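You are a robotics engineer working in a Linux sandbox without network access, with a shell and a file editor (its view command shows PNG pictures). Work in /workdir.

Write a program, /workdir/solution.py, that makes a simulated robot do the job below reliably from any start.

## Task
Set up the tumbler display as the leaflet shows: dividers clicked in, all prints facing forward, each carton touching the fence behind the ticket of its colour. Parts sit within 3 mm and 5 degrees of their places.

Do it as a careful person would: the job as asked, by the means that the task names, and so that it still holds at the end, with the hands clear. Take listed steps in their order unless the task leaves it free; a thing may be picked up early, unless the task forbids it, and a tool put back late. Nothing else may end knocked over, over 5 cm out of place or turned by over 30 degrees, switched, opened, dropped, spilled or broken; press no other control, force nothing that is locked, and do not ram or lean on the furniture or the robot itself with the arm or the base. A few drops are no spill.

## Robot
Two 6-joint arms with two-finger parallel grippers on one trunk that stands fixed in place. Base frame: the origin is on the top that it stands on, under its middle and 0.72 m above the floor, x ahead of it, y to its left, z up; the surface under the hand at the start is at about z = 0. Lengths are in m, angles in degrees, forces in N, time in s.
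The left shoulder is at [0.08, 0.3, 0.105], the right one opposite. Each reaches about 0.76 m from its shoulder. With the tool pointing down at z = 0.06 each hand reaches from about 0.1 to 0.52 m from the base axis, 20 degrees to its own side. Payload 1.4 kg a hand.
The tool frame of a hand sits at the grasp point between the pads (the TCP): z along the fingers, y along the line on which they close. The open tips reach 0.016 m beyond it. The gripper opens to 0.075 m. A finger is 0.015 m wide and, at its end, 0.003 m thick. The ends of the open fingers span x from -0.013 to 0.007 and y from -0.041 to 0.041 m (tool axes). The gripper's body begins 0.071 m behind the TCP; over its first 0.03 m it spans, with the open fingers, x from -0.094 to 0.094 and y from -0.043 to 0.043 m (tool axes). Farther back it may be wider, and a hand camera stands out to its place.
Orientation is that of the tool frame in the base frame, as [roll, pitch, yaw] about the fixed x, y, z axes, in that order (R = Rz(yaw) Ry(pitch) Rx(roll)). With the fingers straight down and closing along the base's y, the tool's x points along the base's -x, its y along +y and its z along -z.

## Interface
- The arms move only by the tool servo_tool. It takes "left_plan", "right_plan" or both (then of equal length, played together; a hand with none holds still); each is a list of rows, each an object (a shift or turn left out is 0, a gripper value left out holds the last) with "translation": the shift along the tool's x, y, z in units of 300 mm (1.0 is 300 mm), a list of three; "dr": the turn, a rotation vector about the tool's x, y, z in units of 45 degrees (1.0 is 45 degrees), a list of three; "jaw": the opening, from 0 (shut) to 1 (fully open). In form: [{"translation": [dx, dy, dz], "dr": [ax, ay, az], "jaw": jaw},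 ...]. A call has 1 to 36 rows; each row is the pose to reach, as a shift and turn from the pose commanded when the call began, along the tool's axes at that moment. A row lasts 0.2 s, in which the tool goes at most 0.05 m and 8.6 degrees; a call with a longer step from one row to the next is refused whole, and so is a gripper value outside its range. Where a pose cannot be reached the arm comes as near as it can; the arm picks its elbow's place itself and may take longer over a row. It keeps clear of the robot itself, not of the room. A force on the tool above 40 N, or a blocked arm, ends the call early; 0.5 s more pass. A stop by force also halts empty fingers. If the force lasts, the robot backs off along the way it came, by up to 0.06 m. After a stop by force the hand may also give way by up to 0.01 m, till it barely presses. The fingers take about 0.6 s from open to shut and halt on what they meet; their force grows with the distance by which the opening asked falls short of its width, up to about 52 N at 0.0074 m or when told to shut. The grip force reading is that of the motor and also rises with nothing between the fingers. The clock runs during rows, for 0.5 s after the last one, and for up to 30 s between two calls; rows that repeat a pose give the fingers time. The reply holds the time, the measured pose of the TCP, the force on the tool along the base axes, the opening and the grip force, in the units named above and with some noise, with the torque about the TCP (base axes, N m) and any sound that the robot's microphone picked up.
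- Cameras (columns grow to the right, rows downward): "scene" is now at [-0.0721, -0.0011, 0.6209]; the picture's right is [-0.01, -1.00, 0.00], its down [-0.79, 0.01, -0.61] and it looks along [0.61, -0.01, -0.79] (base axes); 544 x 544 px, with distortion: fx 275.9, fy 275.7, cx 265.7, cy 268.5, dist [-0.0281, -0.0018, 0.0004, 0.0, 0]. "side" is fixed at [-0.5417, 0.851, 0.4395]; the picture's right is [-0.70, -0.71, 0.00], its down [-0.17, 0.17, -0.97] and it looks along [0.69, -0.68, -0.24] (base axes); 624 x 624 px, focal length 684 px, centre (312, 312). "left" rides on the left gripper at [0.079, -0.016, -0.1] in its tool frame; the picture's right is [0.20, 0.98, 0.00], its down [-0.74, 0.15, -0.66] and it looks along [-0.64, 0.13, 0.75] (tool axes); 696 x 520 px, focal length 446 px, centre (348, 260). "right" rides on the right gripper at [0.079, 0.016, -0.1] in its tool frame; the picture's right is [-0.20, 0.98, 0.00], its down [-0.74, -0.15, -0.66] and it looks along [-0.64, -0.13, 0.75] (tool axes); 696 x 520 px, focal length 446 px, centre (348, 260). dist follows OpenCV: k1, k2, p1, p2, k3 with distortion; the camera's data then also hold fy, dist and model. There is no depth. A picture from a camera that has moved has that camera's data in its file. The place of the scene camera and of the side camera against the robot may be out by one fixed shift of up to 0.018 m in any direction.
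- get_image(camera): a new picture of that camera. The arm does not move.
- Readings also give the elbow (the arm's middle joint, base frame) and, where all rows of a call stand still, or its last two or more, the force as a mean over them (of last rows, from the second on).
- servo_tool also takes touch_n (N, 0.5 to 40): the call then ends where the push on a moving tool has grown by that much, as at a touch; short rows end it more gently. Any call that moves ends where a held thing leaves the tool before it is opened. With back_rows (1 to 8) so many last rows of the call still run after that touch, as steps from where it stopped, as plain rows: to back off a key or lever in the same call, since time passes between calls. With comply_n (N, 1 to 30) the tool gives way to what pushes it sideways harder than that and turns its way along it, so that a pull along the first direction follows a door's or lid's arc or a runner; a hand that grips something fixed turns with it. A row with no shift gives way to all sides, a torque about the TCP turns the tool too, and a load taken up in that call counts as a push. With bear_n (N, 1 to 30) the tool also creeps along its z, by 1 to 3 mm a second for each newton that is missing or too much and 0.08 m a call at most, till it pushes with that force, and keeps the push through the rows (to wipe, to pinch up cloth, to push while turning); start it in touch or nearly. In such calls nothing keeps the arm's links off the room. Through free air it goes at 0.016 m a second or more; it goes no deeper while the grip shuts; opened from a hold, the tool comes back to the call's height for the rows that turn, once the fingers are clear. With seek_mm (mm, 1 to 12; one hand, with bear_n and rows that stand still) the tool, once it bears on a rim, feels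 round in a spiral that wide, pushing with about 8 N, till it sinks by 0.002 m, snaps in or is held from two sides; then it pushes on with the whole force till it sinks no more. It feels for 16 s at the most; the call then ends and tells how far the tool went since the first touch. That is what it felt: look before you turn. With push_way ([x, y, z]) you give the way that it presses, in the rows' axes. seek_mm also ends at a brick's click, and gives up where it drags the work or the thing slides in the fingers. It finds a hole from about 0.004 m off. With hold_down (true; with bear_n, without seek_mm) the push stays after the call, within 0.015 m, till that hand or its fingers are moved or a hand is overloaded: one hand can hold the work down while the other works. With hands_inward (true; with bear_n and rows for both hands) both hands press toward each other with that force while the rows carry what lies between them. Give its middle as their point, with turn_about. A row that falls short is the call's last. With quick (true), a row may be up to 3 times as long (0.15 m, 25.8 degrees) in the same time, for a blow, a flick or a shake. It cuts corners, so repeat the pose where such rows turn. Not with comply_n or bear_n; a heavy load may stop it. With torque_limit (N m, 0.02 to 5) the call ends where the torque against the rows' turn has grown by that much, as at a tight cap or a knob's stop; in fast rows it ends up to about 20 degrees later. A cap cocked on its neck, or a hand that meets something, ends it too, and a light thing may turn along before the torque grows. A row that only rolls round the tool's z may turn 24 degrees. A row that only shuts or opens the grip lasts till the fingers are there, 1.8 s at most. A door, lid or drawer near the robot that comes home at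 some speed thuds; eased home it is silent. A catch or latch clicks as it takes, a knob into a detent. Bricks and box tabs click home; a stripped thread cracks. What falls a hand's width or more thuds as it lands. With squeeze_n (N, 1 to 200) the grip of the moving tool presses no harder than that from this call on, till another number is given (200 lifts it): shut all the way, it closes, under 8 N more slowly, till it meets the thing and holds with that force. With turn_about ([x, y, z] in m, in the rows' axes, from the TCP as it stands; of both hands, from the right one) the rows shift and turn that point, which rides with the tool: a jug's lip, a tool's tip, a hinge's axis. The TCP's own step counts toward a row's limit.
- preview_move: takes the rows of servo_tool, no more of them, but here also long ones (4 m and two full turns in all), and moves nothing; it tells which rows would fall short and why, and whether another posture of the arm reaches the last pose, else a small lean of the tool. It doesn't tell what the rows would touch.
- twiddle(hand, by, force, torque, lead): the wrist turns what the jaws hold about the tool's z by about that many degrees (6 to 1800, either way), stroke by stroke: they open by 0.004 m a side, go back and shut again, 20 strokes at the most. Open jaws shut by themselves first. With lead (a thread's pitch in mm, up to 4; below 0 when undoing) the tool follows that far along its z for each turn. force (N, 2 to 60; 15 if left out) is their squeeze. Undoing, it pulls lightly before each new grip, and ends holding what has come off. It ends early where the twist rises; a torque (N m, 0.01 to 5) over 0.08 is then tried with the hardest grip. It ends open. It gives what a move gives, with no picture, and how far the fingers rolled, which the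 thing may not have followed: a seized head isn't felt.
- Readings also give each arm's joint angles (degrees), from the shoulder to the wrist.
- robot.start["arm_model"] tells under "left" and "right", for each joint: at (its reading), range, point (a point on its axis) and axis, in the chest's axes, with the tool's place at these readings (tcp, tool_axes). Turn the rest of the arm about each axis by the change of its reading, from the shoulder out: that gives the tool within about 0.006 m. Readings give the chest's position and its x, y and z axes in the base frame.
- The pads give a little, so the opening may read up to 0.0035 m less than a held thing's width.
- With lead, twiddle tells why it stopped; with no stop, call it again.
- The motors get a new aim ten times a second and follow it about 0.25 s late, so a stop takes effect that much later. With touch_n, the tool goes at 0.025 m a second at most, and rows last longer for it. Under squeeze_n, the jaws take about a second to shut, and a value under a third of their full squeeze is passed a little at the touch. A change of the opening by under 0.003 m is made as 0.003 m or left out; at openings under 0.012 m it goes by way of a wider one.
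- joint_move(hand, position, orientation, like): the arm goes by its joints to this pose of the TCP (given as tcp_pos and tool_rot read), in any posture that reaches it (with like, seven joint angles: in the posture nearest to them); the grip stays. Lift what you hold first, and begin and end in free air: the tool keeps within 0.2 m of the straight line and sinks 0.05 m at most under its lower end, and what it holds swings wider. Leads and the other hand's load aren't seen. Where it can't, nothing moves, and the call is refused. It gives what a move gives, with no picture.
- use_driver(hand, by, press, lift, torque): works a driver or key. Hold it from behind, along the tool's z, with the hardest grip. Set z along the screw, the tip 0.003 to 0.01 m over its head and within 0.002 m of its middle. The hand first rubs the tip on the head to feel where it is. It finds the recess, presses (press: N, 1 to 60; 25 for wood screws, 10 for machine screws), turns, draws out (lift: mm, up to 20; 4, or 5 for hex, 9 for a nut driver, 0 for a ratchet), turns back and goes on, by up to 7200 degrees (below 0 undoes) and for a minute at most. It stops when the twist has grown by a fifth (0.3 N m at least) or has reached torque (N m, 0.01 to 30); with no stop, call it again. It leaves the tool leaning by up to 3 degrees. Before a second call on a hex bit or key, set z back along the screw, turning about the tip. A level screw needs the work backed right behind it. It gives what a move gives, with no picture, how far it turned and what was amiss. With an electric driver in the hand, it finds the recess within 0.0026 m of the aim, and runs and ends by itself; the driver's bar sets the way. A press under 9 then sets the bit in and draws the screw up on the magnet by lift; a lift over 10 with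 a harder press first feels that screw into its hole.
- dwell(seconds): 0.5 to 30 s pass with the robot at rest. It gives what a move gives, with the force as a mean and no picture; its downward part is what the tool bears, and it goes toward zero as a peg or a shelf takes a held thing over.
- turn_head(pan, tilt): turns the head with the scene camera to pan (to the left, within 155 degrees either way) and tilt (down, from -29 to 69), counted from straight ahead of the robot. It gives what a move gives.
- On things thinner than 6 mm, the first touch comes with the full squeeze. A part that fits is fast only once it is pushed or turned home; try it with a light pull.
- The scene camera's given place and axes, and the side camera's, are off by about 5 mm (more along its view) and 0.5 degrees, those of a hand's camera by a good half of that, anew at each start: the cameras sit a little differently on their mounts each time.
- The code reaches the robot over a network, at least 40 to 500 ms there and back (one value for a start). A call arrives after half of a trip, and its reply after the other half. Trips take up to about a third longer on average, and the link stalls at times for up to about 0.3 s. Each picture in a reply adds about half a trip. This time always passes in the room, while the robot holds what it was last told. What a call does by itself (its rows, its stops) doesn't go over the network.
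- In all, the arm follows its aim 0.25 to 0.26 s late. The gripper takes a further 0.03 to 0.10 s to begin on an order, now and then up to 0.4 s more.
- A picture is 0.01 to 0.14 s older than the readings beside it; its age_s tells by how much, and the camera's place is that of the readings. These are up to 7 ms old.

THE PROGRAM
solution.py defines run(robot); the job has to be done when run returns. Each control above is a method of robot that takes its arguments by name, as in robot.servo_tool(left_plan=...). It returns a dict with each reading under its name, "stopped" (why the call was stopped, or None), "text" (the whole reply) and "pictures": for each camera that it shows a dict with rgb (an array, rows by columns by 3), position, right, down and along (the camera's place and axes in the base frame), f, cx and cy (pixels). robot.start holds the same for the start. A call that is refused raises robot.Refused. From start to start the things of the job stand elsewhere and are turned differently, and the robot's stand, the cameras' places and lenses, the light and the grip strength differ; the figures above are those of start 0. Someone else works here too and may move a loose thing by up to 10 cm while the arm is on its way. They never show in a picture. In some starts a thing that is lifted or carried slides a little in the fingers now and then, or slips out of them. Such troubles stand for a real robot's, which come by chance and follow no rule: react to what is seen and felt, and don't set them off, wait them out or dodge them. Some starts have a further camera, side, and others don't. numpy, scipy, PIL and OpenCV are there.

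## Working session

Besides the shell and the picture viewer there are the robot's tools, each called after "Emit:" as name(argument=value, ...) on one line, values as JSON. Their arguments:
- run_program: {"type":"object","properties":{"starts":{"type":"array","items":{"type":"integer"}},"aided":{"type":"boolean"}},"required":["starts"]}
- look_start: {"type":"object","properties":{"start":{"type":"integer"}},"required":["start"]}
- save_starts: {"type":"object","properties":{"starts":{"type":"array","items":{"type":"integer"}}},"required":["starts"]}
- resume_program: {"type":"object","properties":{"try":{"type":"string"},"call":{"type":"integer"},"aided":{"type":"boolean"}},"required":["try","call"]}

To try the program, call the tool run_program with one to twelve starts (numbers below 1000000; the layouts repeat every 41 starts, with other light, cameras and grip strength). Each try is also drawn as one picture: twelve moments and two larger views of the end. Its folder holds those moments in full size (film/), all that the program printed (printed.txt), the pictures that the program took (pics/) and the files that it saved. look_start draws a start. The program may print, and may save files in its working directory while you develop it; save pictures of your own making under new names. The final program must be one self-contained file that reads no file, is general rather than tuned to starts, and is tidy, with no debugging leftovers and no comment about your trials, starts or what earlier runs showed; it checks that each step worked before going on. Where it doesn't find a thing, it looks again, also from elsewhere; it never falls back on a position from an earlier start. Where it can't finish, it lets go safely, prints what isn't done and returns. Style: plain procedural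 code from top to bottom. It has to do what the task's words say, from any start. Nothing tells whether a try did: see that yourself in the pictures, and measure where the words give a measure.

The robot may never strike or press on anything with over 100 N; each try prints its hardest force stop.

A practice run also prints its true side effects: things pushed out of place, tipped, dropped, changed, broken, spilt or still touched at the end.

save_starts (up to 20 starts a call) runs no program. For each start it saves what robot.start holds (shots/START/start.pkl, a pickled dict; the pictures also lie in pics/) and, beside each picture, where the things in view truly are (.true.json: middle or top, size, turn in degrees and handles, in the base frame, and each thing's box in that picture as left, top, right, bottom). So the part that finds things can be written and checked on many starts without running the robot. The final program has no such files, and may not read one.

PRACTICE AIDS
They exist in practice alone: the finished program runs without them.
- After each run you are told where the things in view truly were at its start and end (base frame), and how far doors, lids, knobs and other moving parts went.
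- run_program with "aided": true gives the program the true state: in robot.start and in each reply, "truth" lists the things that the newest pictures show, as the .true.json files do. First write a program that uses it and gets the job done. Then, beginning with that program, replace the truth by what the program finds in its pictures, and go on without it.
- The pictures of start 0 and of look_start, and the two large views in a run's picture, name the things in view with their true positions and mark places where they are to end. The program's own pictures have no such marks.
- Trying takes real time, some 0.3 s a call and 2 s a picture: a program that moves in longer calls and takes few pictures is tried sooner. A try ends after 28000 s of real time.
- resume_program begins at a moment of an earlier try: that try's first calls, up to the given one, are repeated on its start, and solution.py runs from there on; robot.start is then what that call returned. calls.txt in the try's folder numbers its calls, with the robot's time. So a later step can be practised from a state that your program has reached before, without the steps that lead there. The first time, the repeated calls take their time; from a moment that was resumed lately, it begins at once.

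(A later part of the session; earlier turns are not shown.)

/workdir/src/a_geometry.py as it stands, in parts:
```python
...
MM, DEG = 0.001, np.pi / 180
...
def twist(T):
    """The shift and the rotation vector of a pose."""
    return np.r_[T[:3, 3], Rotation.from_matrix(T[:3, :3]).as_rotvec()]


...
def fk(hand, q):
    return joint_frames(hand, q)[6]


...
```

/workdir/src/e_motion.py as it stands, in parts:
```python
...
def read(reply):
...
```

```bash
cd /workdir/dev; cat > lag2.py <<'E'
import pickle, numpy as np, glob, sys, os
np.set_printoptions(precision=1, suppress=True, linewidth=220)
exec(open('/workdir/src/a_geometry.py').read())
d=glob.glob(f'/workdir/runs/{sys.argv[1]}*')[0]; hand=sys.argv[2]; t0,t1=map(float,sys.argv[3:5])
L=[x for x in pickle.load(open(d+'/log.pkl','rb')) if x[0]=='move']
M=[x for x in L if x[1]==hand]
for a,b in zip(M,M[1:]):
    aims=a[2]; t=a[6]['time']
    if not t0<t<t1: continue
    ev='STOP '+str(a[6]['stopped'])[:60] if a[6]['stopped'] else 'SHORT' if 'out of reach' in a[6]['text'] else ''
    jump=np.abs(b[2][0]-aims[-1]).max()/DEG
    if np.abs(aims[-1]-aims[0]).max()<15*DEG and not ev and jump<0.01: continue
    R=Rotation.from_euler('xyz',a[6][hand+'_tool_rot'],degrees=True).as_matrix()
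    A=fk(hand,aims[-1]); Q=fk(hand,b[3])
    print('%5d'%t,'dq',(b[3]-aims[-1])/DEG,'dp',(Q-A)[:3,3]/MM,'dr',twist(Q@inv(A))[3:]/DEG,'q',np.round(b[3]/DEG),ev,'resync %.1f'%jump if jump>.01 else '')
E
python3 lag2.py 055_start3005 left 150 700
```

```text
  156 dq [ 0.3 -0.1  0.3 -0.3  0.1 -0.1] dp [-0.6 -0.1 -1. ] dr [ 0.1 -0.2  0.4] q [ 60.  -8. 119.  79.  -7.  40.]  
  160 dq [-0.3  0.   0.6  0.1 -0.5  0.1] dp [ 1.9  1.2 -4.4] dr [-0.2  0.7  0.2] q [ 25. -30.  72.  48.  -0.  -0.]  
  197 dq [ 0.4 -0.5  0.7 -0.2  0.3  0.7] dp [-2.1 -1.6 -1.4] dr [-0.2 -0.1 -0.3] q [ 57. -13. 105.  79.  -8.  -8.]  
  201 dq [ 0.9 -0.4  1.3 -0.1  0.5 -0.6] dp [ 0.1  2.2 -5.9] dr [-0.8  0.4  0.4] q [ 26. -31.  72.  47.   1.  -0.]  
  225 dq [-0.  -0.4  0.5  0.2 -0.5  0.1] dp [-2.4 -1.9 -1.4] dr [ 0.1  0.5 -0.2] q [ 61. -18. 123.  80.  17. -79.]  
  230 dq [-1.2 -0.2  0.6  0.5 -1.2 -0.6] dp [ 0.9 -1.7 -4.9] dr [-0.9  0.5  0. ] q [ 24. -30.  72.  48.  -1.  -0.]  
  256 dq [ 0.1 -1.1  1.9 -0.2 -0.1  0.4] dp [-3.2 -6.6 -2.9] dr [-0.5  0.3 -0.4] q [ 71.   1.  97.  79.  -7. -31.]  
  260 dq [-1.  -0.4  1.1  0.7 -1.  -0.9] dp [ 0.5 -2.  -7.8] dr [-1.4  0.8 -0. ] q [ 24. -31.  72.  48.  -1.  -1.]  
  273 dq [-0.2 -1.   1.6  0.1 -0.2 -0.1] dp [-3.3 -6.4 -3.8] dr [-0.5  0.5 -0.1] q [ 63. -14. 116.  80.  -2. -77.]  
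  278 dq [-1.8 -0.2  0.8  0.5 -2.  -0.8] dp [ 1.5 -2.1 -6.4] dr [-1.2  0.7  0.2] q [ 23. -30.  72.  48.  -2.  -1.]  
  317 dq [-1.2 -0.1  0.7 -1.7  0.3 -2. ] dp [-1.6 -8.8 -1.3] dr [-1.1 -0.2  0.6] q [-29.  -2. 115.  50.  16.  14.]  
  321 dq [-2.9  0.4 -0.4  1.2 -2.8 -0.1] dp [ 2.7 -3.5 -4. ] dr [-0.7  1.  -0.1] q [ 22. -30.  71.  48.  -3.  -2.]  
  336 dq [-1.2 -0.8  1.6 -1.  -0.  -2.1] dp [-4.5 -8.  -3.2] dr [-0.7  0.2  0.7] q [ -6.  -0. 107.  51.  10.  17.]  
  338 dq [-0.7 -0.5  1.1 -0.4  0.5 -1. ] dp [-5.8 -5.6 -2.3] dr [-0.9  0.5 -0.2] q [-22.  10.  97.  36.  -1. -14.]  
  342 dq [-1.3  0.2 -0.1  0.8 -1.3 -0.8] dp [ 1.8 -2.1 -3.8] dr [-1.2  0.5 -0.1] q [ 24. -30.  71.  48.  -2.  -2.]  
  372 dq [-0.6  0.8 -2.1  0.6  1.  -0.7] dp [-3.5 -8.   3.1] dr [-1.2  0.4 -0. ] q [-50.  49.  39.  81.   0. -13.]  
  397 dq [ 0.4  0.2 -1.2  0.8 -0.1  0.6] dp [3.6 0.8 3.2] dr [-0.  -0.2 -0.2] q [-51.  43.  65.  70.  -0. -15.]  
  438 dq [ 0.1 -1.1 -2.   1.5 -1.5 -0.2] dp [ 6.6 -0.7 15.2] dr [-0.3 -2.1  0.4] q [-51.  35.  75.  66.  -1. -31.]  
  468 dq [-0.5 -0.1  1.   0.2 -0.5 -0.7] dp [ 2.7 -0.3 -6.8] dr [-1.1  0.7 -0.1] q [ 24. -30.  74.  45.  -1.  -3.]  
  481 dq [-0.6  0.4 -0.9 -0.   1.  -0.6] dp [-2.4 -7.4  1.4] dr [-1.   0.3  0.1] q [-47.  34.  66.  83.   4. -26.]  
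  501 dq [-1.8  0.6 -0.6  1.1 -1.8 -0.5] dp [ 2.3 -2.1 -3. ] dr [-0.9  0.7  0. ] q [ 22. -30.  72.  46.  -3.  -3.]  
  512 dq [-0.8  0.5 -1.1  0.4  0.8 -0.8] dp [-5.4 -7.3  1.8] dr [-0.8  0.5 -0.1] q [-50.  46.  45.  83.   4. -29.]  
  532 dq [-1.4 -0.2  0.6  0.7 -1.6 -0.7] dp [ 1.1 -1.6 -6.1] dr [-1.1  0.7  0.2] q [ 23. -30.  73.  45.  -2.  -3.]  
  543 dq [-0.6  0.  -0.2 -0.5  0.9 -0.7] dp [-3.4 -6.9  0.4] dr [-1.   0.2  0.1] q [-47.  34.  66.  83.   4. -26.]  
  563 dq [-1.3 -0.7  1.6  0.1 -0.8 -0.7] dp [ 1.5 -3.5 -7.6] dr [-1.1  0.6 -0.5] q [ 23. -31.  74.  44.  -2.  -3.]  
  575 dq [-0.6 -0.2 -0.1 -0.4  1.1 -0.4] dp [-4.  -6.2  1.4] dr [-1.1  0.4 -0.2] q [-46.  37.  64.  82.   4. -25.]  
  595 dq [-2.1  0.4  0.1  0.8 -1.7 -0.7] dp [ 4.3 -3.4 -5.3] dr [-1.2  0.8 -0.4] q [ 22. -30.  73.  45.  -2.  -3.]  
  606 dq [-0.5  1.1 -2.8  1.1  0.8 -0.6] dp [-2.5 -7.6  3.6] dr [-0.9  0.3 -0.1] q [-49.  47.  43.  84.   4. -28.]  
  626 dq [-2.1  0.3 -0.2  1.1 -1.7 -0.7] dp [ 2.9 -4.  -4.5] dr [-1.2  0.8 -0.4] q [ 22. -30.  72.  45.  -2.  -3.]  
  637 dq [-0.7  0.6 -1.9  0.2  0.9 -0.5] dp [-2.8 -8.9  4. ] dr [-1.4  0.  -0.2] q [-49.  45.  45.  84.   4. -28.]  
  663 dq [-1.1  0.3 -0.8 -1.6 -0.3 -0.5] dp [  3.3 -10.4   2.2] dr [-1.3 -1.6 -0.6] q [-46.   8. 117.  51.   8. -96.] STOP stopped in row 2 (left hand): the held thing left the tool;  resync 1.4
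  673 dq [-0.1 -0.5  0.4 -0.3  0.2 -0.4] dp [-1.1 -0.7  1.2] dr [-0.4 -0.1  0.4] q [-46.  32.  72.  79.   4. -37.]  
```

```bash
cd /workdir/dev; cat > lag3.py <<'E'
import pickle, numpy as np, glob, sys, os
np.set_printoptions(precision=1, suppress=True, linewidth=220)
d=glob.glob(f'/workdir/runs/{sys.argv[1]}*')[0]; hand=sys.argv[2]; t0,t1=map(float,sys.argv[3:5])
L=[x for x in pickle.load(open(d+'/log.pkl','rb')) if x[0]=='move']
for a in L:
    if a[1]==hand and t0<a[6]['time']<t1:
        print('---',len(a[2]),np.degrees(a[2]).min(0),np.degrees(a[2]).max(0)); print('\n'.join(l for l in a[6]['text'].splitlines() if not l.startswith(('left_','right_','chest','head'))))
E
python3 lag3.py 055_start3005 left 150 262; python3 lag2.py 055_start3005 left 0 150;  python3 lag2.py 055_start3005 right 100 400
```

```text
--- 16 [ 24.9 -30.2  71.2  47.5  -7.6   0.2] [ 59.9  -7.5 118.9  79.6   0.2  39.6]
time: 156.1
left joints allow a turn about the tool's z of: [80.0, -170.0]
stops so far: 1, the hardest at 40 N
--- 16 [ 24.9 -30.2  71.2  47.5  -7.6  -0.2] [ 59.9  -7.5 118.9  79.6   0.2  39.6]
time: 160.5
left joints allow a turn about the tool's z of: [110.0, -110.0]
stops so far: 1, the hardest at 40 N
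--- 14 [ 24.9 -30.2  71.2  47.5  -8.4  -8.9] [ 56.2 -12.  104.7  79.5   0.2  -0.2]
time: 197.3
left joints allow a turn about the tool's z of: [140.0, -110.0]
stops so far: 1, the hardest at 40 N
--- 14 [ 24.9 -30.2  71.2  47.5  -8.4  -8.9] [ 56.2 -12.  104.7  79.5   0.2   0.2]
time: 201.3
left joints allow a turn about the tool's z of: [110.0, -110.0]
stops so far: 1, the hardest at 40 N
--- 21 [ 24.9 -30.2  71.2  47.5   0.2 -78.7] [ 60.9 -17.8 122.8  79.5  17.6   0.2]
time: 225.0
left joints allow a turn about the tool's z of: [220.0, -30.0]
stops so far: 1, the hardest at 40 N
--- 21 [ 24.9 -30.2  71.2  47.5  -0.2 -78.7] [ 60.9 -17.8 122.8  79.5  17.6   0.2]
time: 230.4
left joints allow a turn about the tool's z of: [110.0, -110.0]
stops so far: 1, the hardest at 40 N
--- 17 [ 24.9 -30.2  71.2  47.5  -6.5 -31.4] [71.   1.7 95.5 79.5 -0.2  0.2]
time: 256.3
left joints allow a turn about the tool's z of: [160.0, -90.0]
stops so far: 2, the hardest at 46 N
--- 17 [ 24.9 -30.2  71.2  47.5  -6.5 -31.4] [71.   1.7 96.  79.5  0.2  0.2]
time: 260.9
left joints allow a turn about the tool's z of: [110.0, -110.0]
stops so far: 2, the hardest at 46 N
    4 dq [-0.1 -0.1  0.2  0.1 -0.  -0.1] dp [-0.1 -0.6 -1.1] dr [-0.1  0.1 -0.1] q [ 25. -30.  72.  48.  -0.   0.]  
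   32 dq [ 0.4  0.2 -0.9  0.4 -0.4  0.6] dp [-3.5  2.8  2.8] dr [ 0.5  0.5 -0.1] q [ 89.   0. 105.  70.  20.  64.]  
   36 dq [ 0.5  0.2 -0.3  0.5  0.5  0.2] dp [-0.3  0.5 -0.7] dr [ 0.   0.4 -0.1] q [ 25. -30.  71.  48.   0.  -0.]  
   50 dq [ 0.3  0.  -0.1 -0.2 -0.4  0.6] dp [-1.8  1.3 -0.3] dr [ 0.5  0.2 -0.4] q [ 84. -11. 117.  79.  17. -56.]  
   55 dq [ 0.1 -0.3  0.9 -0.3  0.1 -0.2] dp [ 0.6  0.5 -2.9] dr [-0.2  0.2  0. ] q [ 25. -31.  72.  47.  -0.   0.]  
  100 dq [-0.1  0.1 -0.4  0.1 -0.2  0.5] dp [0.  1.3 1.5] dr [ 0.4  0.1 -0.6] q [ 73.  -3. 104.  75.   3. -37.]  
  105 dq [ 0.4  0.7 -0.9  0.8  0.2 -0.5] dp [ 1.4  1.3 -0.4] dr [-0.7  0.3  0.1] q [ 25. -29.  70.  48.   0.  -0.]  
  110 dq [-0.2 -0.3  0.3 -0.3 -0.5  0.4] dp [-0.9  0.1 -1.2] dr [ 0.5  0.3 -0.5] q [ 59. -20. 120.  79.   5. -90.]  
  115 dq [ 0.1 -0.   0.4  0.1 -0.1 -0.2] dp [ 0.5  1.  -2.6] dr [-0.4  0.3  0.2] q [ 25. -30.  72.  48.  -0.  -0.]  
  138 dq [ 0.1 -0.4  0.4 -0.3  0.2  0.3] dp [-0.4 -0.4 -0.4] dr [ 0.1 -0.3 -0.2] q [ 51.  -4. 101.  79.  -9. -17.]  
  142 dq [-0.6  0.1  0.2  0.7 -0.9 -0.4] dp [ 0.9  0.1 -4.6] dr [-0.8  0.7  0.3] q [ 24. -30.  71.  48.  -1.  -0.]  
  119 dq [  3.4 -16.5  -6.3  -6.3   9.3   7.6] dp [  6.1  -3.8 147.1] dr [-25.1 -14.6  -7.4] q [-47.  13.  56.  73.   1. -15.] STOP stopped in row 13 (right hand): the force on the tool passed resync 16.5
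  121 dq [-4.2  0.4  0.1 -0.4 -4.3 -0.1] dp [-0.3 -7.4 -0.1] dr [ 0. -0.  0.] q [-29. -29.  73.  47.  -5.   0.]  
  147 dq [-0.3  0.6 -0.1 -1.7 -0.6 -0.9] dp [ 4.4 -3.9 -3.6] dr [ 0.1 -0.9  0.3] q [-38.  -9. 117.  78.  41. -48.]  
  152 dq [-2.7 -0.1  1.  -0.6 -2.9 -0. ] dp [ 0.7 -4.3 -3.3] dr [0.2 0.2 0.2] q [-28. -29.  73.  47.  -3.   0.]  
  165 dq [ 0.9  1.2  0.  -1.6 -0.1  0.4] dp [ 1.7 -5.1 -3.3] dr [-0.2 -0.   0.6] q [-100.  -21.  127.   78.  -27.   66.]  
  171 dq [-3.6 -0.1  1.4 -0.8 -3.8  0.4] dp [ 1.7 -6.3 -5.4] dr [0.7 0.3 0.2] q [-29. -29.  74.  47.  -4.   0.]  
  176 dq [-1.   0.   0.3 -1.2 -0.2 -1. ] dp [ 3.1 -2.6 -2.1] dr [ 0.3 -0.7 -0. ] q [ -2. -16. 121.  79.  10. -78.]  
  182 dq [-2.4  0.1  0.6 -0.5 -2.7 -0. ] dp [ 1.1 -3.9 -2. ] dr [0.1 0.1 0.3] q [-28. -29.  73.  47.  -3.  -0.]  
  187 dq [-0.6  0.2 -0.6  0.9 -0.  -1.8] dp [ 1.  -3.8  0.8] dr [-0.2 -0.8  0.7] q [  7.  10. 108.  49. -44.  72.]  
  193 dq [-2.8 -0.   1.5 -1.4 -3.2  0.4] dp [ 3.3 -5.  -3.7] dr [ 0.4 -0.1  0.4] q [-28. -29.  74.  46.  -3.  -0.]  
  205 dq [ 0.3  1.2 -0.9 -0.8 -0.7 -0. ] dp [ 4.6 -6.6 -1.6] dr [-0.3 -0.8  0.3] q [-77.  -0. 102.  79.  -5. -28.]  
  209 dq [-3.1  0.2  1.1 -0.8 -3.1  0. ] dp [ 2.1 -6.8 -4.5] dr [ 0.3  0.4 -0. ] q [-29. -29.  74.  47.  -3.  -0.]  
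  213 dq [-1.6 -0.6  0.8  0.6 -0.  -2.4] dp [-0.6 -5.7 -2.8] dr [ 0.  -0.7  0.4] q [ 25. -27. 118.  80. -36.  65.]  
  220 dq [-3.9 -0.2  1.5 -1.1 -4.5  0.3] dp [ 1.6 -5.5 -4.1] dr [0.5 0.  0.6] q [-30. -30.  74.  47.  -5.  -0.]  
  235 dq [ 13.6 -23.7  -1.8   2.7  -9.1 -24.6] dp [ 39.  140.8 168.8] dr [-37.6 -24.4  26.5] q [-60.  18.  62.  83. -64.  34.] STOP stopped in row 18 (right hand): the force on the tool passed resync 24.6
  239 dq [ 5.4  2.3 -1.5  0.8  7.  -1.1] dp [11.4 -1.  -3.4] dr [-0.6  2.1 -1.5] q [-20. -27.  71.  49.   7.  -2.]  
  264 dq [ 0.1  1.2 -1.4  0.3  2.3  1.1] dp [-1.1 -7.5  2.2] dr [-1.4  1.7 -1.3] q [-51. -15. 108.  79.   4.  13.]  
  268 dq [ 4.3  2.3 -1.3  0.6  5.9 -1.2] dp [11.  -3.  -3.9] dr [-0.7  2.1 -1.5] q [-21. -27.  71.  48.   5.  -2.]  
  282 dq [-0.2 -0.6 -1.3  0.3  1.7  2.2] dp [-4.2 -4.5  5.6] dr [-1.1  2.1 -1.7] q [-85.  -4. 120.  80. -17. -57.]  
  288 dq [ 4.7  2.6 -1.8  0.7  6.3 -1.4] dp [11.2 -2.7 -1.9] dr [-0.9  2.  -1.6] q [-21. -27.  71.  49.   6.  -2.]  
  294 dq [ 2.2  1.1 -0.8 -1.5  3.1  3.3] dp [ 4.6 -5.6 -2.8] dr [-1.4  1.9 -1.3] q [-37. -44. 130.  78. -32. 102.]  
  300 dq [ 5.4  2.4 -1.2  0.6  7.  -0.9] dp [12.8 -1.8 -5.1] dr [-0.4  2.2 -1.6] q [-20. -27.  71.  49.   7.  -1.]  
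  305 dq [-2.   2.4 -1.8  1.1  0.4 -0.1] dp [  6.7 -11.1  -5.5] dr [-0.9  1.5 -1.9] q [ 19.  14.  80.  82.   3. -77.]  resync 2.7
  312 dq [-0.3 -0.8  1.7 -0.6 -0.1 -0.1] dp [-0.4 -0.9 -4.8] dr [ 0.   0.3 -0.2] q [-26. -31.  74.  48.   0.  -0.]  
  326 dq [-0.  -1.1  2.  -1.6 -0.1  0.2] dp [-1.3 -0.5 -1.3] dr [ 0.6 -0.4 -0.2] q [ 39.  27.  70.  67.   1. -74.]  
  332 dq [ 0.4 -0.5  0.8 -0.   0.6 -0.2] dp [-1.1  0.4 -2.8] dr [-0.1  0.3 -0.2] q [-25. -30.  73.  49.   0.  -0.]  
  348 dq [ 1.2 -0.4  0.3 -0.2  0.7  1.2] dp [-1.3 -0.1  0.1] dr [ 0.7  0.  -0.2] q [ 90. -47. 115.  80.  15. -73.]  
  351 dq [ 0.3 -1.   0.6  0.1  0.1  0.1] dp [-2.  -2.1 -1.3] dr [ 0.2 -0.2  0.2] q [ 55. -44. 121.  80.  -0. -61.]  
  354 dq [ 1.  -0.8  1.1 -0.3  0.8  1.4] dp [-1.2 -2.6 -3.8] dr [-0.2 -0.1 -0.5] q [ 81. -42. 118.  80.  -4. -89.]  
  358 dq [ 0.4  0.   0.4 -0.2  0.2 -0.1] dp [-0.1  0.3 -1.8] dr [-0.2 -0.2  0.4] q [ 73. -44. 120.  80. -10. -57.]  
  366 dq [-1.7 -1.   1.6 -0.7 -1.6 -0.1] dp [-2.8 -1.7 -3. ] dr [-0.1 -0.1 -0.1] q [-27. -31.  74.  48.  -2.   1.]  
```

```bash
cd /workdir; grep -n "DRAG\|  drag\|gripped\|Trouble\|candidate\|deck ease\|stopped\|TURN\|DONE" runs/055_start3005/out.txt | head -90 | cut -c1-250; cat src/b_shapes.py
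```

```text
122:  stopped: stopped in row 13 (right hand): the force on the tool passed its limit at 40 N (the readings are from after the stop); the commanded pose is now the measured one []
123:RAISE 1 stopped in row 13 (right hand): the force on the tool passed its limit at 40 N (the readings are from after the stop); the commanded pose is now the measured one @ set_up persist get_to_know survey watch travel call 36
124:Trouble: stopped in row 13 (right hand): the force on the tool passed its limit at 40 N (the readings are from after the stop); the commanded pose is now the measured one
246:  stopped: stopped in row 18 (right hand): the force on the tool passed its limit at 46 N (the readings are from after the stop); the commanded pose is now the measured one []
247:RAISE 2 stopped in row 18 (right hand): the force on the tool passed its limit at 46 N (the readings are from after the stop); the commanded pose is now the measured one @ persist recover check_table survey watch travel call 73
248:Trouble: stopped in row 18 (right hand): the force on the tool passed its limit at 46 N (the readings are from after the stop); the commanded pose is now the measured one
373:  deck ease [0.15 0.00 0.00 0.00 0.00 0.00 0.00 0.00 0.00 0.00 0.00 0.00] 0.1990295017853386
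374:   candidate [274.5 185.8 0.0 | 0.0 0.0 -69.2] [1.00 0.44 -0.11 2.00]
375:   candidate [294.5 125.8 0.0 | 0.0 0.0 -79.2] [1.00 0.96 -0.16 2.00]
376:DRAG left deck [-30.0 72.0 38.0 | -180.0 0.0 0.0] 11 of 15 [354.5 45.8 -0.1 | 0.0 0.0 140.8] [294.5 125.8 0.0 | 0.0 0.0 -79.2]
385:  gripped 0.0119 [-3.0 -1.4 1.1 | -0.3 0.2 -0.1]
388:  drag 1 [-54.1 14.7 -0.1 | 0.0 -0.0 -10.0] lag [28.5 8.6 0.2 | 0.0 0.0 -7.0] grip [0.8 1.3 0.3 | 0.5 -5.7 -0.4] 0.0119 [ 4.6 -3.8  0. ]
391:  drag 1 [-54.0 14.6 -0.1 | 0.0 -0.0 -10.0] lag [59.8 11.9 0.3 | 0.1 0.1 -13.4] grip [2.0 1.1 0.2 | 1.1 -13.0 -4.3] 0.0132 [ 12.1 -13.8  -0.2]
394:  drag 1 [-42.0 13.4 -0.1 | 0.0 -0.0 -9.5] lag [89.8 12.5 0.4 | 0.1 0.1 -20.2] grip [3.1 0.5 -1.0 | 2.9 -16.8 -10.8] 0.0159 [ 12.9 -12.4  -0.5]
397:  drag 2 [-45.0 12.3 -0.1 | 0.0 -0.0 -18.6] lag [98.7 2.8 0.4 | 0.1 0.2 -30.5] grip [4.3 -0.3 -1.6 | 3.3 -16.9 -17.7] 0.0192 [10.8 -6.3  0. ]
400:DRAG left deck [-30.0 72.0 38.0 | -180.0 0.0 0.0] 10 of 14 [333.7 59.9 -0.1 | 0.0 0.0 141.9] [294.5 125.8 0.0 | 0.0 0.0 -79.2]
408:  gripped 0.0119 [-1.4 -2.4 1.5 | 0.1 0.4 0.1]
411:  drag 1 [-45.2 11.1 -0.1 | 0.0 -0.0 -18.3] lag [15.8 6.3 0.1 | 0.1 -0.0 -12.5] grip [1.5 2.1 0.3 | -0.0 -3.2 -2.6] 0.0127 [ 5.1 -5.4  0.2]
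414:  drag 1 [-45.4 10.9 -0.1 | 0.0 -0.0 -18.2] lag [32.8 7.9 0.2 | 0.2 -0.0 -24.4] grip [1.6 1.0 -0.3 | 0.7 -7.7 -11.5] 0.017 [ 6.4 -5.8  1. ]
417:  drag 1 [-45.4 10.7 -0.1 | 0.0 -0.0 -18.0] lag [50.2 6.3 0.4 | 0.3 -0.1 -36.7] grip [1.4 0.3 -1.6 | 2.4 -11.9 -22.6] 0.0216 [ 8.5 -7.6 -0.9]
420:  drag 1 [-38.5 12.3 -0.1 | -0.0 -0.0 -14.4] lag [67.2 1.1 0.5 | 0.4 -0.1 -48.6] grip [1.2 0.2 -3.8 | 4.8 -15.7 -32.8] 0.0267 [10.5 -4.9 -3. ]
423:  drag 1 [-27.2 14.8 -0.1 | -0.0 -0.0 -10.1] lag [83.5 3.1 0.6 | 0.4 -0.1 -56.7] grip [2.8 0.5 -9.8 | 8.1 -17.8 -41.6] 0.0294 [11.  -4.3 -3. ]
426:  drag 1 [-16.0 15.5 -0.1 | -0.0 -0.0 -7.0] lag [94.0 13.8 0.7 | 0.4 -0.1 -61.5] grip [4.1 1.6 -10.9 | 9.4 -17.9 -44.3] 0.0297 [12.9 -8.7 -1. ]
429:  drag 1 [-3.8 13.1 -0.1 | -0.0 -0.0 -3.4] lag [90.8 25.4 0.6 | 0.4 -0.1 -61.4] grip [5.2 2.5 -10.2 | 10.2 -16.7 -44.4] 0.0302 [14.5 -9.4 -4.3]
432:DRAG left deck [-30.0 72.0 38.0 | 179.6 -0.0 11.8] 8 of 12 [292.5 72.1 -0.1 | 0.0 -0.0 157.5] [294.5 125.8 0.0 | 0.0 0.0 -79.2]
440:  gripped 0.0032 [0.6 -5.3 -14.8 | 0.8 -1.3 0.2]
442:Trouble: the deck is not where it was
459:  deck ease [0.00 0.00 0.00 0.00 0.00 0.00 0.00 0.00 0.00 0.00 0.00 0.00] 0.0
460:   candidate [233.0 171.7 0.0 | -0.0 -0.0 -102.1] [1.00 0.15 -0.06 2.00]
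461:   candidate [253.0 231.7 0.0 | 0.0 0.0 -82.1] [1.00 0.36 -0.08 1.00]
462:   candidate [253.0 151.7 0.0 | 0.0 0.0 -72.1] [1.00 0.61 -0.12 2.00]
463:   candidate [273.0 131.7 0.0 | 0.0 0.0 -72.1] [0.71 0.78 -0.12 2.00]
464:DRAG left deck [-30.0 72.0 38.0 | 179.6 -0.0 11.8] 9 of 13 [293.0 71.7 0.0 | -0.0 -0.0 157.9] [273.0 131.7 0.0 | 0.0 0.0 -72.1]
472:  gripped 0.0 [-0.2 -5.9 -16.6 | 0.2 -1.1 -0.2]
474:Trouble: the deck is not where it was
488:  deck ease [0.00 0.00 0.00 0.00 0.00 0.00 0.00 0.00 0.00 0.00 0.00 0.00] 0.0
489:   candidate [233.2 171.3 0.0 | -0.0 -0.0 -102.1] [1.00 0.15 -0.06 2.00]
490:   candidate [253.2 231.3 0.0 | 0.0 0.0 -82.1] [1.00 0.36 -0.08 1.00]
491:   candidate [253.2 151.3 0.0 | 0.0 0.0 -72.1] [1.00 0.61 -0.12 2.00]
492:   candidate [273.2 131.3 0.0 | 0.0 0.0 -72.1] [0.71 0.80 -0.12 2.00]
493:DRAG left deck [-30.0 72.0 38.0 | 179.6 -0.0 11.8] 9 of 13 [293.2 71.3 0.0 | -0.0 -0.0 157.9] [273.2 131.3 0.0 | 0.0 0.0 -72.1]
501:  gripped 0.0 [0.7 -5.7 -16.6 | 0.3 -1.5 0.2]
503:Trouble: the deck is not where it was
517:  deck ease [0.00 0.00 0.00 0.00 0.00 0.00 0.00 0.00 0.00 0.00 0.00 0.00] 0.0
518:   candidate [233.4 170.9 0.0 | -0.0 -0.0 -102.1] [1.00 0.15 -0.06 2.00]
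519:   candidate [253.4 230.9 0.0 | 0.0 0.0 -82.1] [1.00 0.36 -0.08 1.00]
520:   candidate [253.4 150.9 0.0 | 0.0 0.0 -72.1] [1.00 0.61 -0.12 2.00]
521:   candidate [273.4 130.9 0.0 | 0.0 0.0 -72.1] [0.71 0.79 -0.12 2.00]
522:DRAG left deck [-30.0 72.0 38.0 | 179.6 -0.0 11.8] 9 of 13 [293.4 70.9 0.0 | -0.0 -0.0 157.9] [273.4 130.9 0.0 | 0.0 0.0 -72.1]
530:  gripped 0.0 [0.5 -5.8 -16.8 | 0.8 -1.2 0.2]
532:Trouble: the deck is not where it was
546:  deck ease [0.00 0.00 0.00 0.00 0.00 0.00 0.00 0.00 0.00 0.00 0.00 0.00] 0.0
547:   candidate [233.5 170.5 0.0 | -0.0 -0.0 -102.1] [1.00 0.15 -0.06 2.00]
548:   candidate [253.5 230.5 0.0 | 0.0 0.0 -82.1] [1.00 0.36 -0.08 1.00]
549:   candidate [253.5 150.5 0.0 | 0.0 0.0 -72.1] [1.00 0.61 -0.12 2.00]
550:   candidate [273.5 130.5 0.0 | 0.0 0.0 -72.1] [0.71 0.79 -0.12 2.00]
551:DRAG left deck [-30.0 72.0 38.0 | 179.6 -0.0 11.8] 9 of 13 [293.5 70.5 -0.0 | -0.0 -0.0 157.9] [273.5 130.5 0.0 | 0.0 0.0 -72.1]
559:  gripped 0.0 [0.1 -4.8 -16.4 | 0.5 -1.3 0.2]
561:Trouble: the deck is not where it was
575:  deck ease [0.00 0.00 0.00 0.00 0.00 0.00 0.00 0.00 0.00 0.00 0.00 0.00] 0.0
576:   candidate [233.7 170.3 0.0 | -0.0 -0.0 -102.1] [1.00 0.15 -0.06 2.00]
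577:   candidate [253.7 230.3 0.0 | 0.0 0.0 -82.1] [1.00 0.36 -0.08 1.00]
578:   candidate [253.7 150.3 0.0 | 0.0 0.0 -72.1] [1.00 0.61 -0.12 2.00]
579:   candidate [273.7 130.3 0.0 | 0.0 0.0 -72.1] [0.71 0.77 -0.12 2.00]
580:DRAG left deck [-30.0 72.0 38.0 | 179.6 -0.0 11.8] 9 of 13 [293.7 70.3 -0.0 | -0.0 -0.0 157.9] [273.7 130.3 0.0 | 0.0 0.0 -72.1]
588:  gripped 0.0 [0.5 -6.1 -16.8 | 0.2 -1.3 -0.0]
590:Trouble: the deck is not where it was
604:  deck ease [0.00 0.00 0.00 0.00 0.00 0.00 0.00 0.00 0.00 0.00 0.00 0.00] 0.0
605:   candidate [233.7 170.0 0.0 | -0.0 -0.0 -102.1] [1.00 0.15 -0.06 2.00]
606:   candidate [253.7 230.0 0.0 | 0.0 0.0 -82.1] [1.00 0.36 -0.08 1.00]
607:   candidate [253.7 150.0 0.0 | 0.0 0.0 -72.1] [1.00 0.61 -0.12 2.00]
608:   candidate [273.7 130.0 0.0 | 0.0 0.0 -72.1] [0.71 0.79 -0.12 2.00]
609:DRAG left deck [-30.0 72.0 38.0 | 179.6 -0.0 11.8] 9 of 13 [293.7 70.0 -0.0 | -0.0 -0.0 157.9] [273.7 130.0 0.0 | 0.0 0.0 -72.1]
617:  gripped 0.0122 [-0.1 -1.4 -1.5 | -1.0 0.4 -0.2]
620:  drag 1 [-40.6 18.0 -0.0 | -0.0 0.0 -19.6] lag [12.8 11.4 2.0 | 1.9 0.2 -13.4] grip [2.0 1.1 0.8 | 2.0 -3.7 -2.9] 0.013 [ 6.7 -9.1  2.9]
623:  drag 1 [-40.8 18.1 -0.0 | 0.0 0.0 -19.7] lag [29.9 18.4 4.5 | 3.6 0.5 -26.0] grip [2.7 0.5 1.2 | 5.8 -8.7 -13.3] 0.0186 [ 3.4 -4.4  1.6]
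626:  drag 1 [-39.9 16.1 -0.0 | 0.0 0.0 -17.0] lag [47.1 22.1 6.9 | 5.4 0.7 -39.2] grip [4.5 0.3 1.0 | 10.3 -11.8 -23.7] 0.0246 [ 5.  -5.3  1.1]
629:  drag 1 [-32.6 12.3 -0.0 | 0.0 0.0 -13.0] lag [67.5 21.3 9.7 | 6.8 0.9 -48.7] grip [6.7 0.2 0.1 | 13.3 -14.9 -31.1] 0.0286 [10.5 -4.8  0. ]
632:  drag 2 [-21.9 35.1 -0.0 | 0.0 0.0 -19.7] lag [73.8 30.1 10.8 | 8.2 1.0 -58.8] grip [10.8 4.1 -8.3 | 19.0 -15.1 -41.9] 0.0297 [13.5 -5.9  0. ]
633:  stopped: stopped in row 2 (left hand): the held thing left the tool; the commanded pose is now the measured one []
636:  drag 2 [40.6 14.0 -0.0 | 0.0 0.0 -18.3] lag [82.0 41.6 12.1 | 9.6 1.2 -69.1] grip [1.9 27.6 -2.1 | 10.0 0.1 -57.4] 0.0 [ 1.5 -0.4  0.5]
639:DRAG left deck [-90.0 72.0 38.0 | 179.6 -0.0 11.8] 10 of 12 [215.0 92.0 -0.0 | -0.0 -0.0 169.8] [273.7 130.0 0.0 | 0.0 0.0 -72.1]
647:  gripped 0.0119 [0.9 0.2 1.8 | -0.1 0.3 -0.1]
650:  drag 1 [27.8 10.4 -0.0 | 0.0 0.0 -10.2] lag [-38.5 39.1 -5.2 | 1.8 0.0 -12.9] grip [0.2 -0.0 -0.2 | 2.6 2.7 -0.2] 0.0124 [-6.4 -4.2  0.2]
653:  drag 1 [20.0 13.5 -0.0 | 0.0 0.0 -2.8] lag [-50.3 49.4 -6.8 | 1.9 0.0 -14.1] grip [-1.1 0.3 -0.4 | 4.4 4.8 -0.1] 0.013 [-11.3 -11.9  -0.1]
656:  drag 1 [16.4 17.5 -0.0 | 0.0 0.0 -0.5] lag [-57.2 52.9 -7.7 | 1.3 0.0 -9.1] grip [-1.5 0.5 -1.6 | 6.5 7.1 0.3] 0.0135 [-12.  -17.1  -2.8]
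659:  drag 1 [12.8 21.5 -0.0 | 0.0 0.0 1.3] lag [-67.4 68.0 -9.1 | 1.0 0.0 -7.3] grip [-1.5 0.8 -8.4 | 8.8 8.4 0.7] 0.0135 [-11.5 -22.3  -1.7]
662:  drag 1 [11.2 21.2 -0.0 | 0.0 0.0 1.6] lag [-70.9 78.9 -9.5 | 0.5 0.0 -3.9] grip [0.1 0.7 -7.0 | 8.5 8.6 0.9] 0.0135 [-11.3 -24.4   0.3]
665:DRAG left deck [-90.0 72.0 38.0 | 179.6 -0.0 11.8] 10 of 12 [242.6 79.4 -0.0 | 0.0 0.0 -171.1] [273.7 130.0 0.0 | 0.0 0.0 -72.1]
673:  gripped 0.0119 [1.7 -0.7 1.4 | -0.3 0.1 0.0]
# ---------------------------------------------------------------- shapes of the things
# In mm, in a frame at the middle of a thing's foot: x along it, z up, its front toward -y.

SIZE = {'deck': (250, 172, 18), 'header': (210, 4, 190), 'divider': (108, 4, 56), 'fence': (210, 3, 36),
        'ticket': (48, 3, 38), 'carton': (56, 56, 125)}
RIDGE = ((224, 12, 38), (0, 72, 0))
# Slots in the deck: middle, length along x and y, and height of the rim.
DECK_SLOTS = ([(0, 72, 211.4, 5.2, 38), (0, -52, 211.6, 4.2, 18)]
              + [(x, 8, 5.2, 81.2, 18) for x in (-99, -33, 33, 99)] + [(x, -75, 49.3, 4.2, 18) for x in (-66, 0, 66)])


def ring(x, y, length, width, z):
    corners = [(x + a * length / 2, y + b * width / 2, z) for a, b in ((-1, -1), (1, -1), (1, 1), (-1, 1))]
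    return [(corners[i - 1], corners[i]) for i in range(4)]


def box_edges(size, at=(0, 0, 0)):
    low, high = ring(at[0], at[1], *size[:2], at[2]), ring(at[0], at[1], *size[:2], at[2] + size[2])
    return low + high + [(a[0], b[0]) for a, b in zip(low, high)]


def shape(edges, blocks, step=4, darks=()):
    """Points along the edges with their directions, and the solid blocks.
    A dark edge has a dark hollow to its left, seen from above."""
    points, ways, dark = [], [], []
    for k, (a, b) in enumerate(np.array(list(edges) + list(darks), float)):
        n = max(1, int(norm(b - a) / step))
        points += [a + (b - a) * (i + 0.5) / n for i in range(n)]
        ways += [(b - a) / norm(b - a)] * n
        dark += [k >= len(edges)] * n
    return {'points': np.array(points) * MM, 'ways': np.array(ways), 'dark': np.array(dark), 'blocks': blocks}


def plate(size, radius=0, tab=None):
    """An upright plate with round upper corners, which may stand on a tab (length, height)."""
    length, thick, height = size
    foot, low = tab or (length, 0)
    half = [(0, 0), (foot / 2, 0), (foot / 2, low), (length / 2, low)]
    half += [(length / 2 - radius * (1 - np.cos(a)), height - radius * (1 - np.sin(a)))
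             for a in np.arange(4) * 30 * DEG]
    half.append((0, height))
    lines = [(a, b) for a, b in zip(half, half[1:]) if a != b]
    edges = [((k * a[0], y, a[1]), (k * b[0], y, b[1]))
             for a, b in lines for k in (-1, 1) for y in (-thick / 2, thick / 2)]
    corners = {half[1], half[3], half[-2]} - ({half[-2]} if radius else set())
    edges += [((k * x, -thick / 2, z), (k * x, thick / 2, z)) for x, z in corners for k in (-1, 1)]
    blocks = [((min(foot, length - 2 * radius), thick, height), (0, 0, 0)),
              ((length, thick, height - low - radius), (0, 0, low))]
    return shape(edges, blocks[:2 if radius else 1], 2 + length / 100)


def joined(parts):
    """One shape for several, each at its pose."""
    return {'points': np.vstack([carry(T, part['points']) for part, T in parts]),
            'ways': np.vstack([part['ways'] @ T[:3, :3].T for part, T in parts]),
            'dark': np.concatenate([part['dark'] for part, _ in parts])}


def block(size, at=(0, 0, 0)):
    return shape(box_edges(size, at), [(size, at)], 3)


SHAPES = {
    'deck': shape(box_edges(SIZE['deck']) + box_edges((224, 12, 20), (0, 72, 18)) + [((-125, -64, 18), (125, -64, 18))],
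                  [(SIZE['deck'], (0, 0, 0)), RIDGE], 5, sum((ring(*slot) for slot in DECK_SLOTS), [])),
    'header': plate(SIZE['header']),
    'divider': plate(SIZE['divider'], 11.5, (80, 10)),
    'fence': plate(SIZE['fence'], 5),
    'ticket': plate(SIZE['ticket']),
    'carton': block(SIZE['carton']),
    'header rack': block((227, 71, 21), (0, -22.5, 0)),
    'divider rack': block((100, 150, 15.5)),
    'ticket rack': block((192, 26, 15)),
    'leaflet stand': shape([((-210, 0, 0), (210, 0, 0))], []),
    'leaflet': block((420, 3, 306)),
    'spot': shape(ring(0, 0, 200, 200, 20) + ring(0, 0, 70, 70, 20), []),
}

# Room to stay out of: the brackets at the racks' ends, and what may stand behind the header's rack and the leaflet.
KEEP_OUT = {'header rack': [((271, 24, 11), (0, -22.5, 0)), ((700, 400, 150), (-100, 320, 0))],
            'divider rack': [((24, 194, 11), (0, 0, 0))], 'ticket rack': [((236, 22, 11), (0, 0, 0))],
            'leaflet': [((420, 250, 306), (0, 125, 0))]}
LEAFLET_LEAN = turn(0, -30 * DEG)
# A thing that has fallen on its back, against the point under its middle.
LYING = {kind: shift(0, -height / 2 * MM, thick / 2 * MM) @ turn(0, -90 * DEG)
         for kind, (_, thick, height) in SIZE.items()}
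# The parts that stand in each rack, with the places of their slots.
RACKS = {'header rack': {'header': shift(z=0.005), 'fence': shift(0, -0.046, 0.005)},
         'divider rack': {f'divider {k + 1}': shift(0, 0.04 * k - 0.06, 0.006) for k in range(4)},
         'ticket rack': {f'ticket {k + 1}': shift(0.062 * (k - 1), 0, 0.005) for k in range(3)},
         'leaflet stand': {'leaflet': LEAFLET_LEAN}}
```

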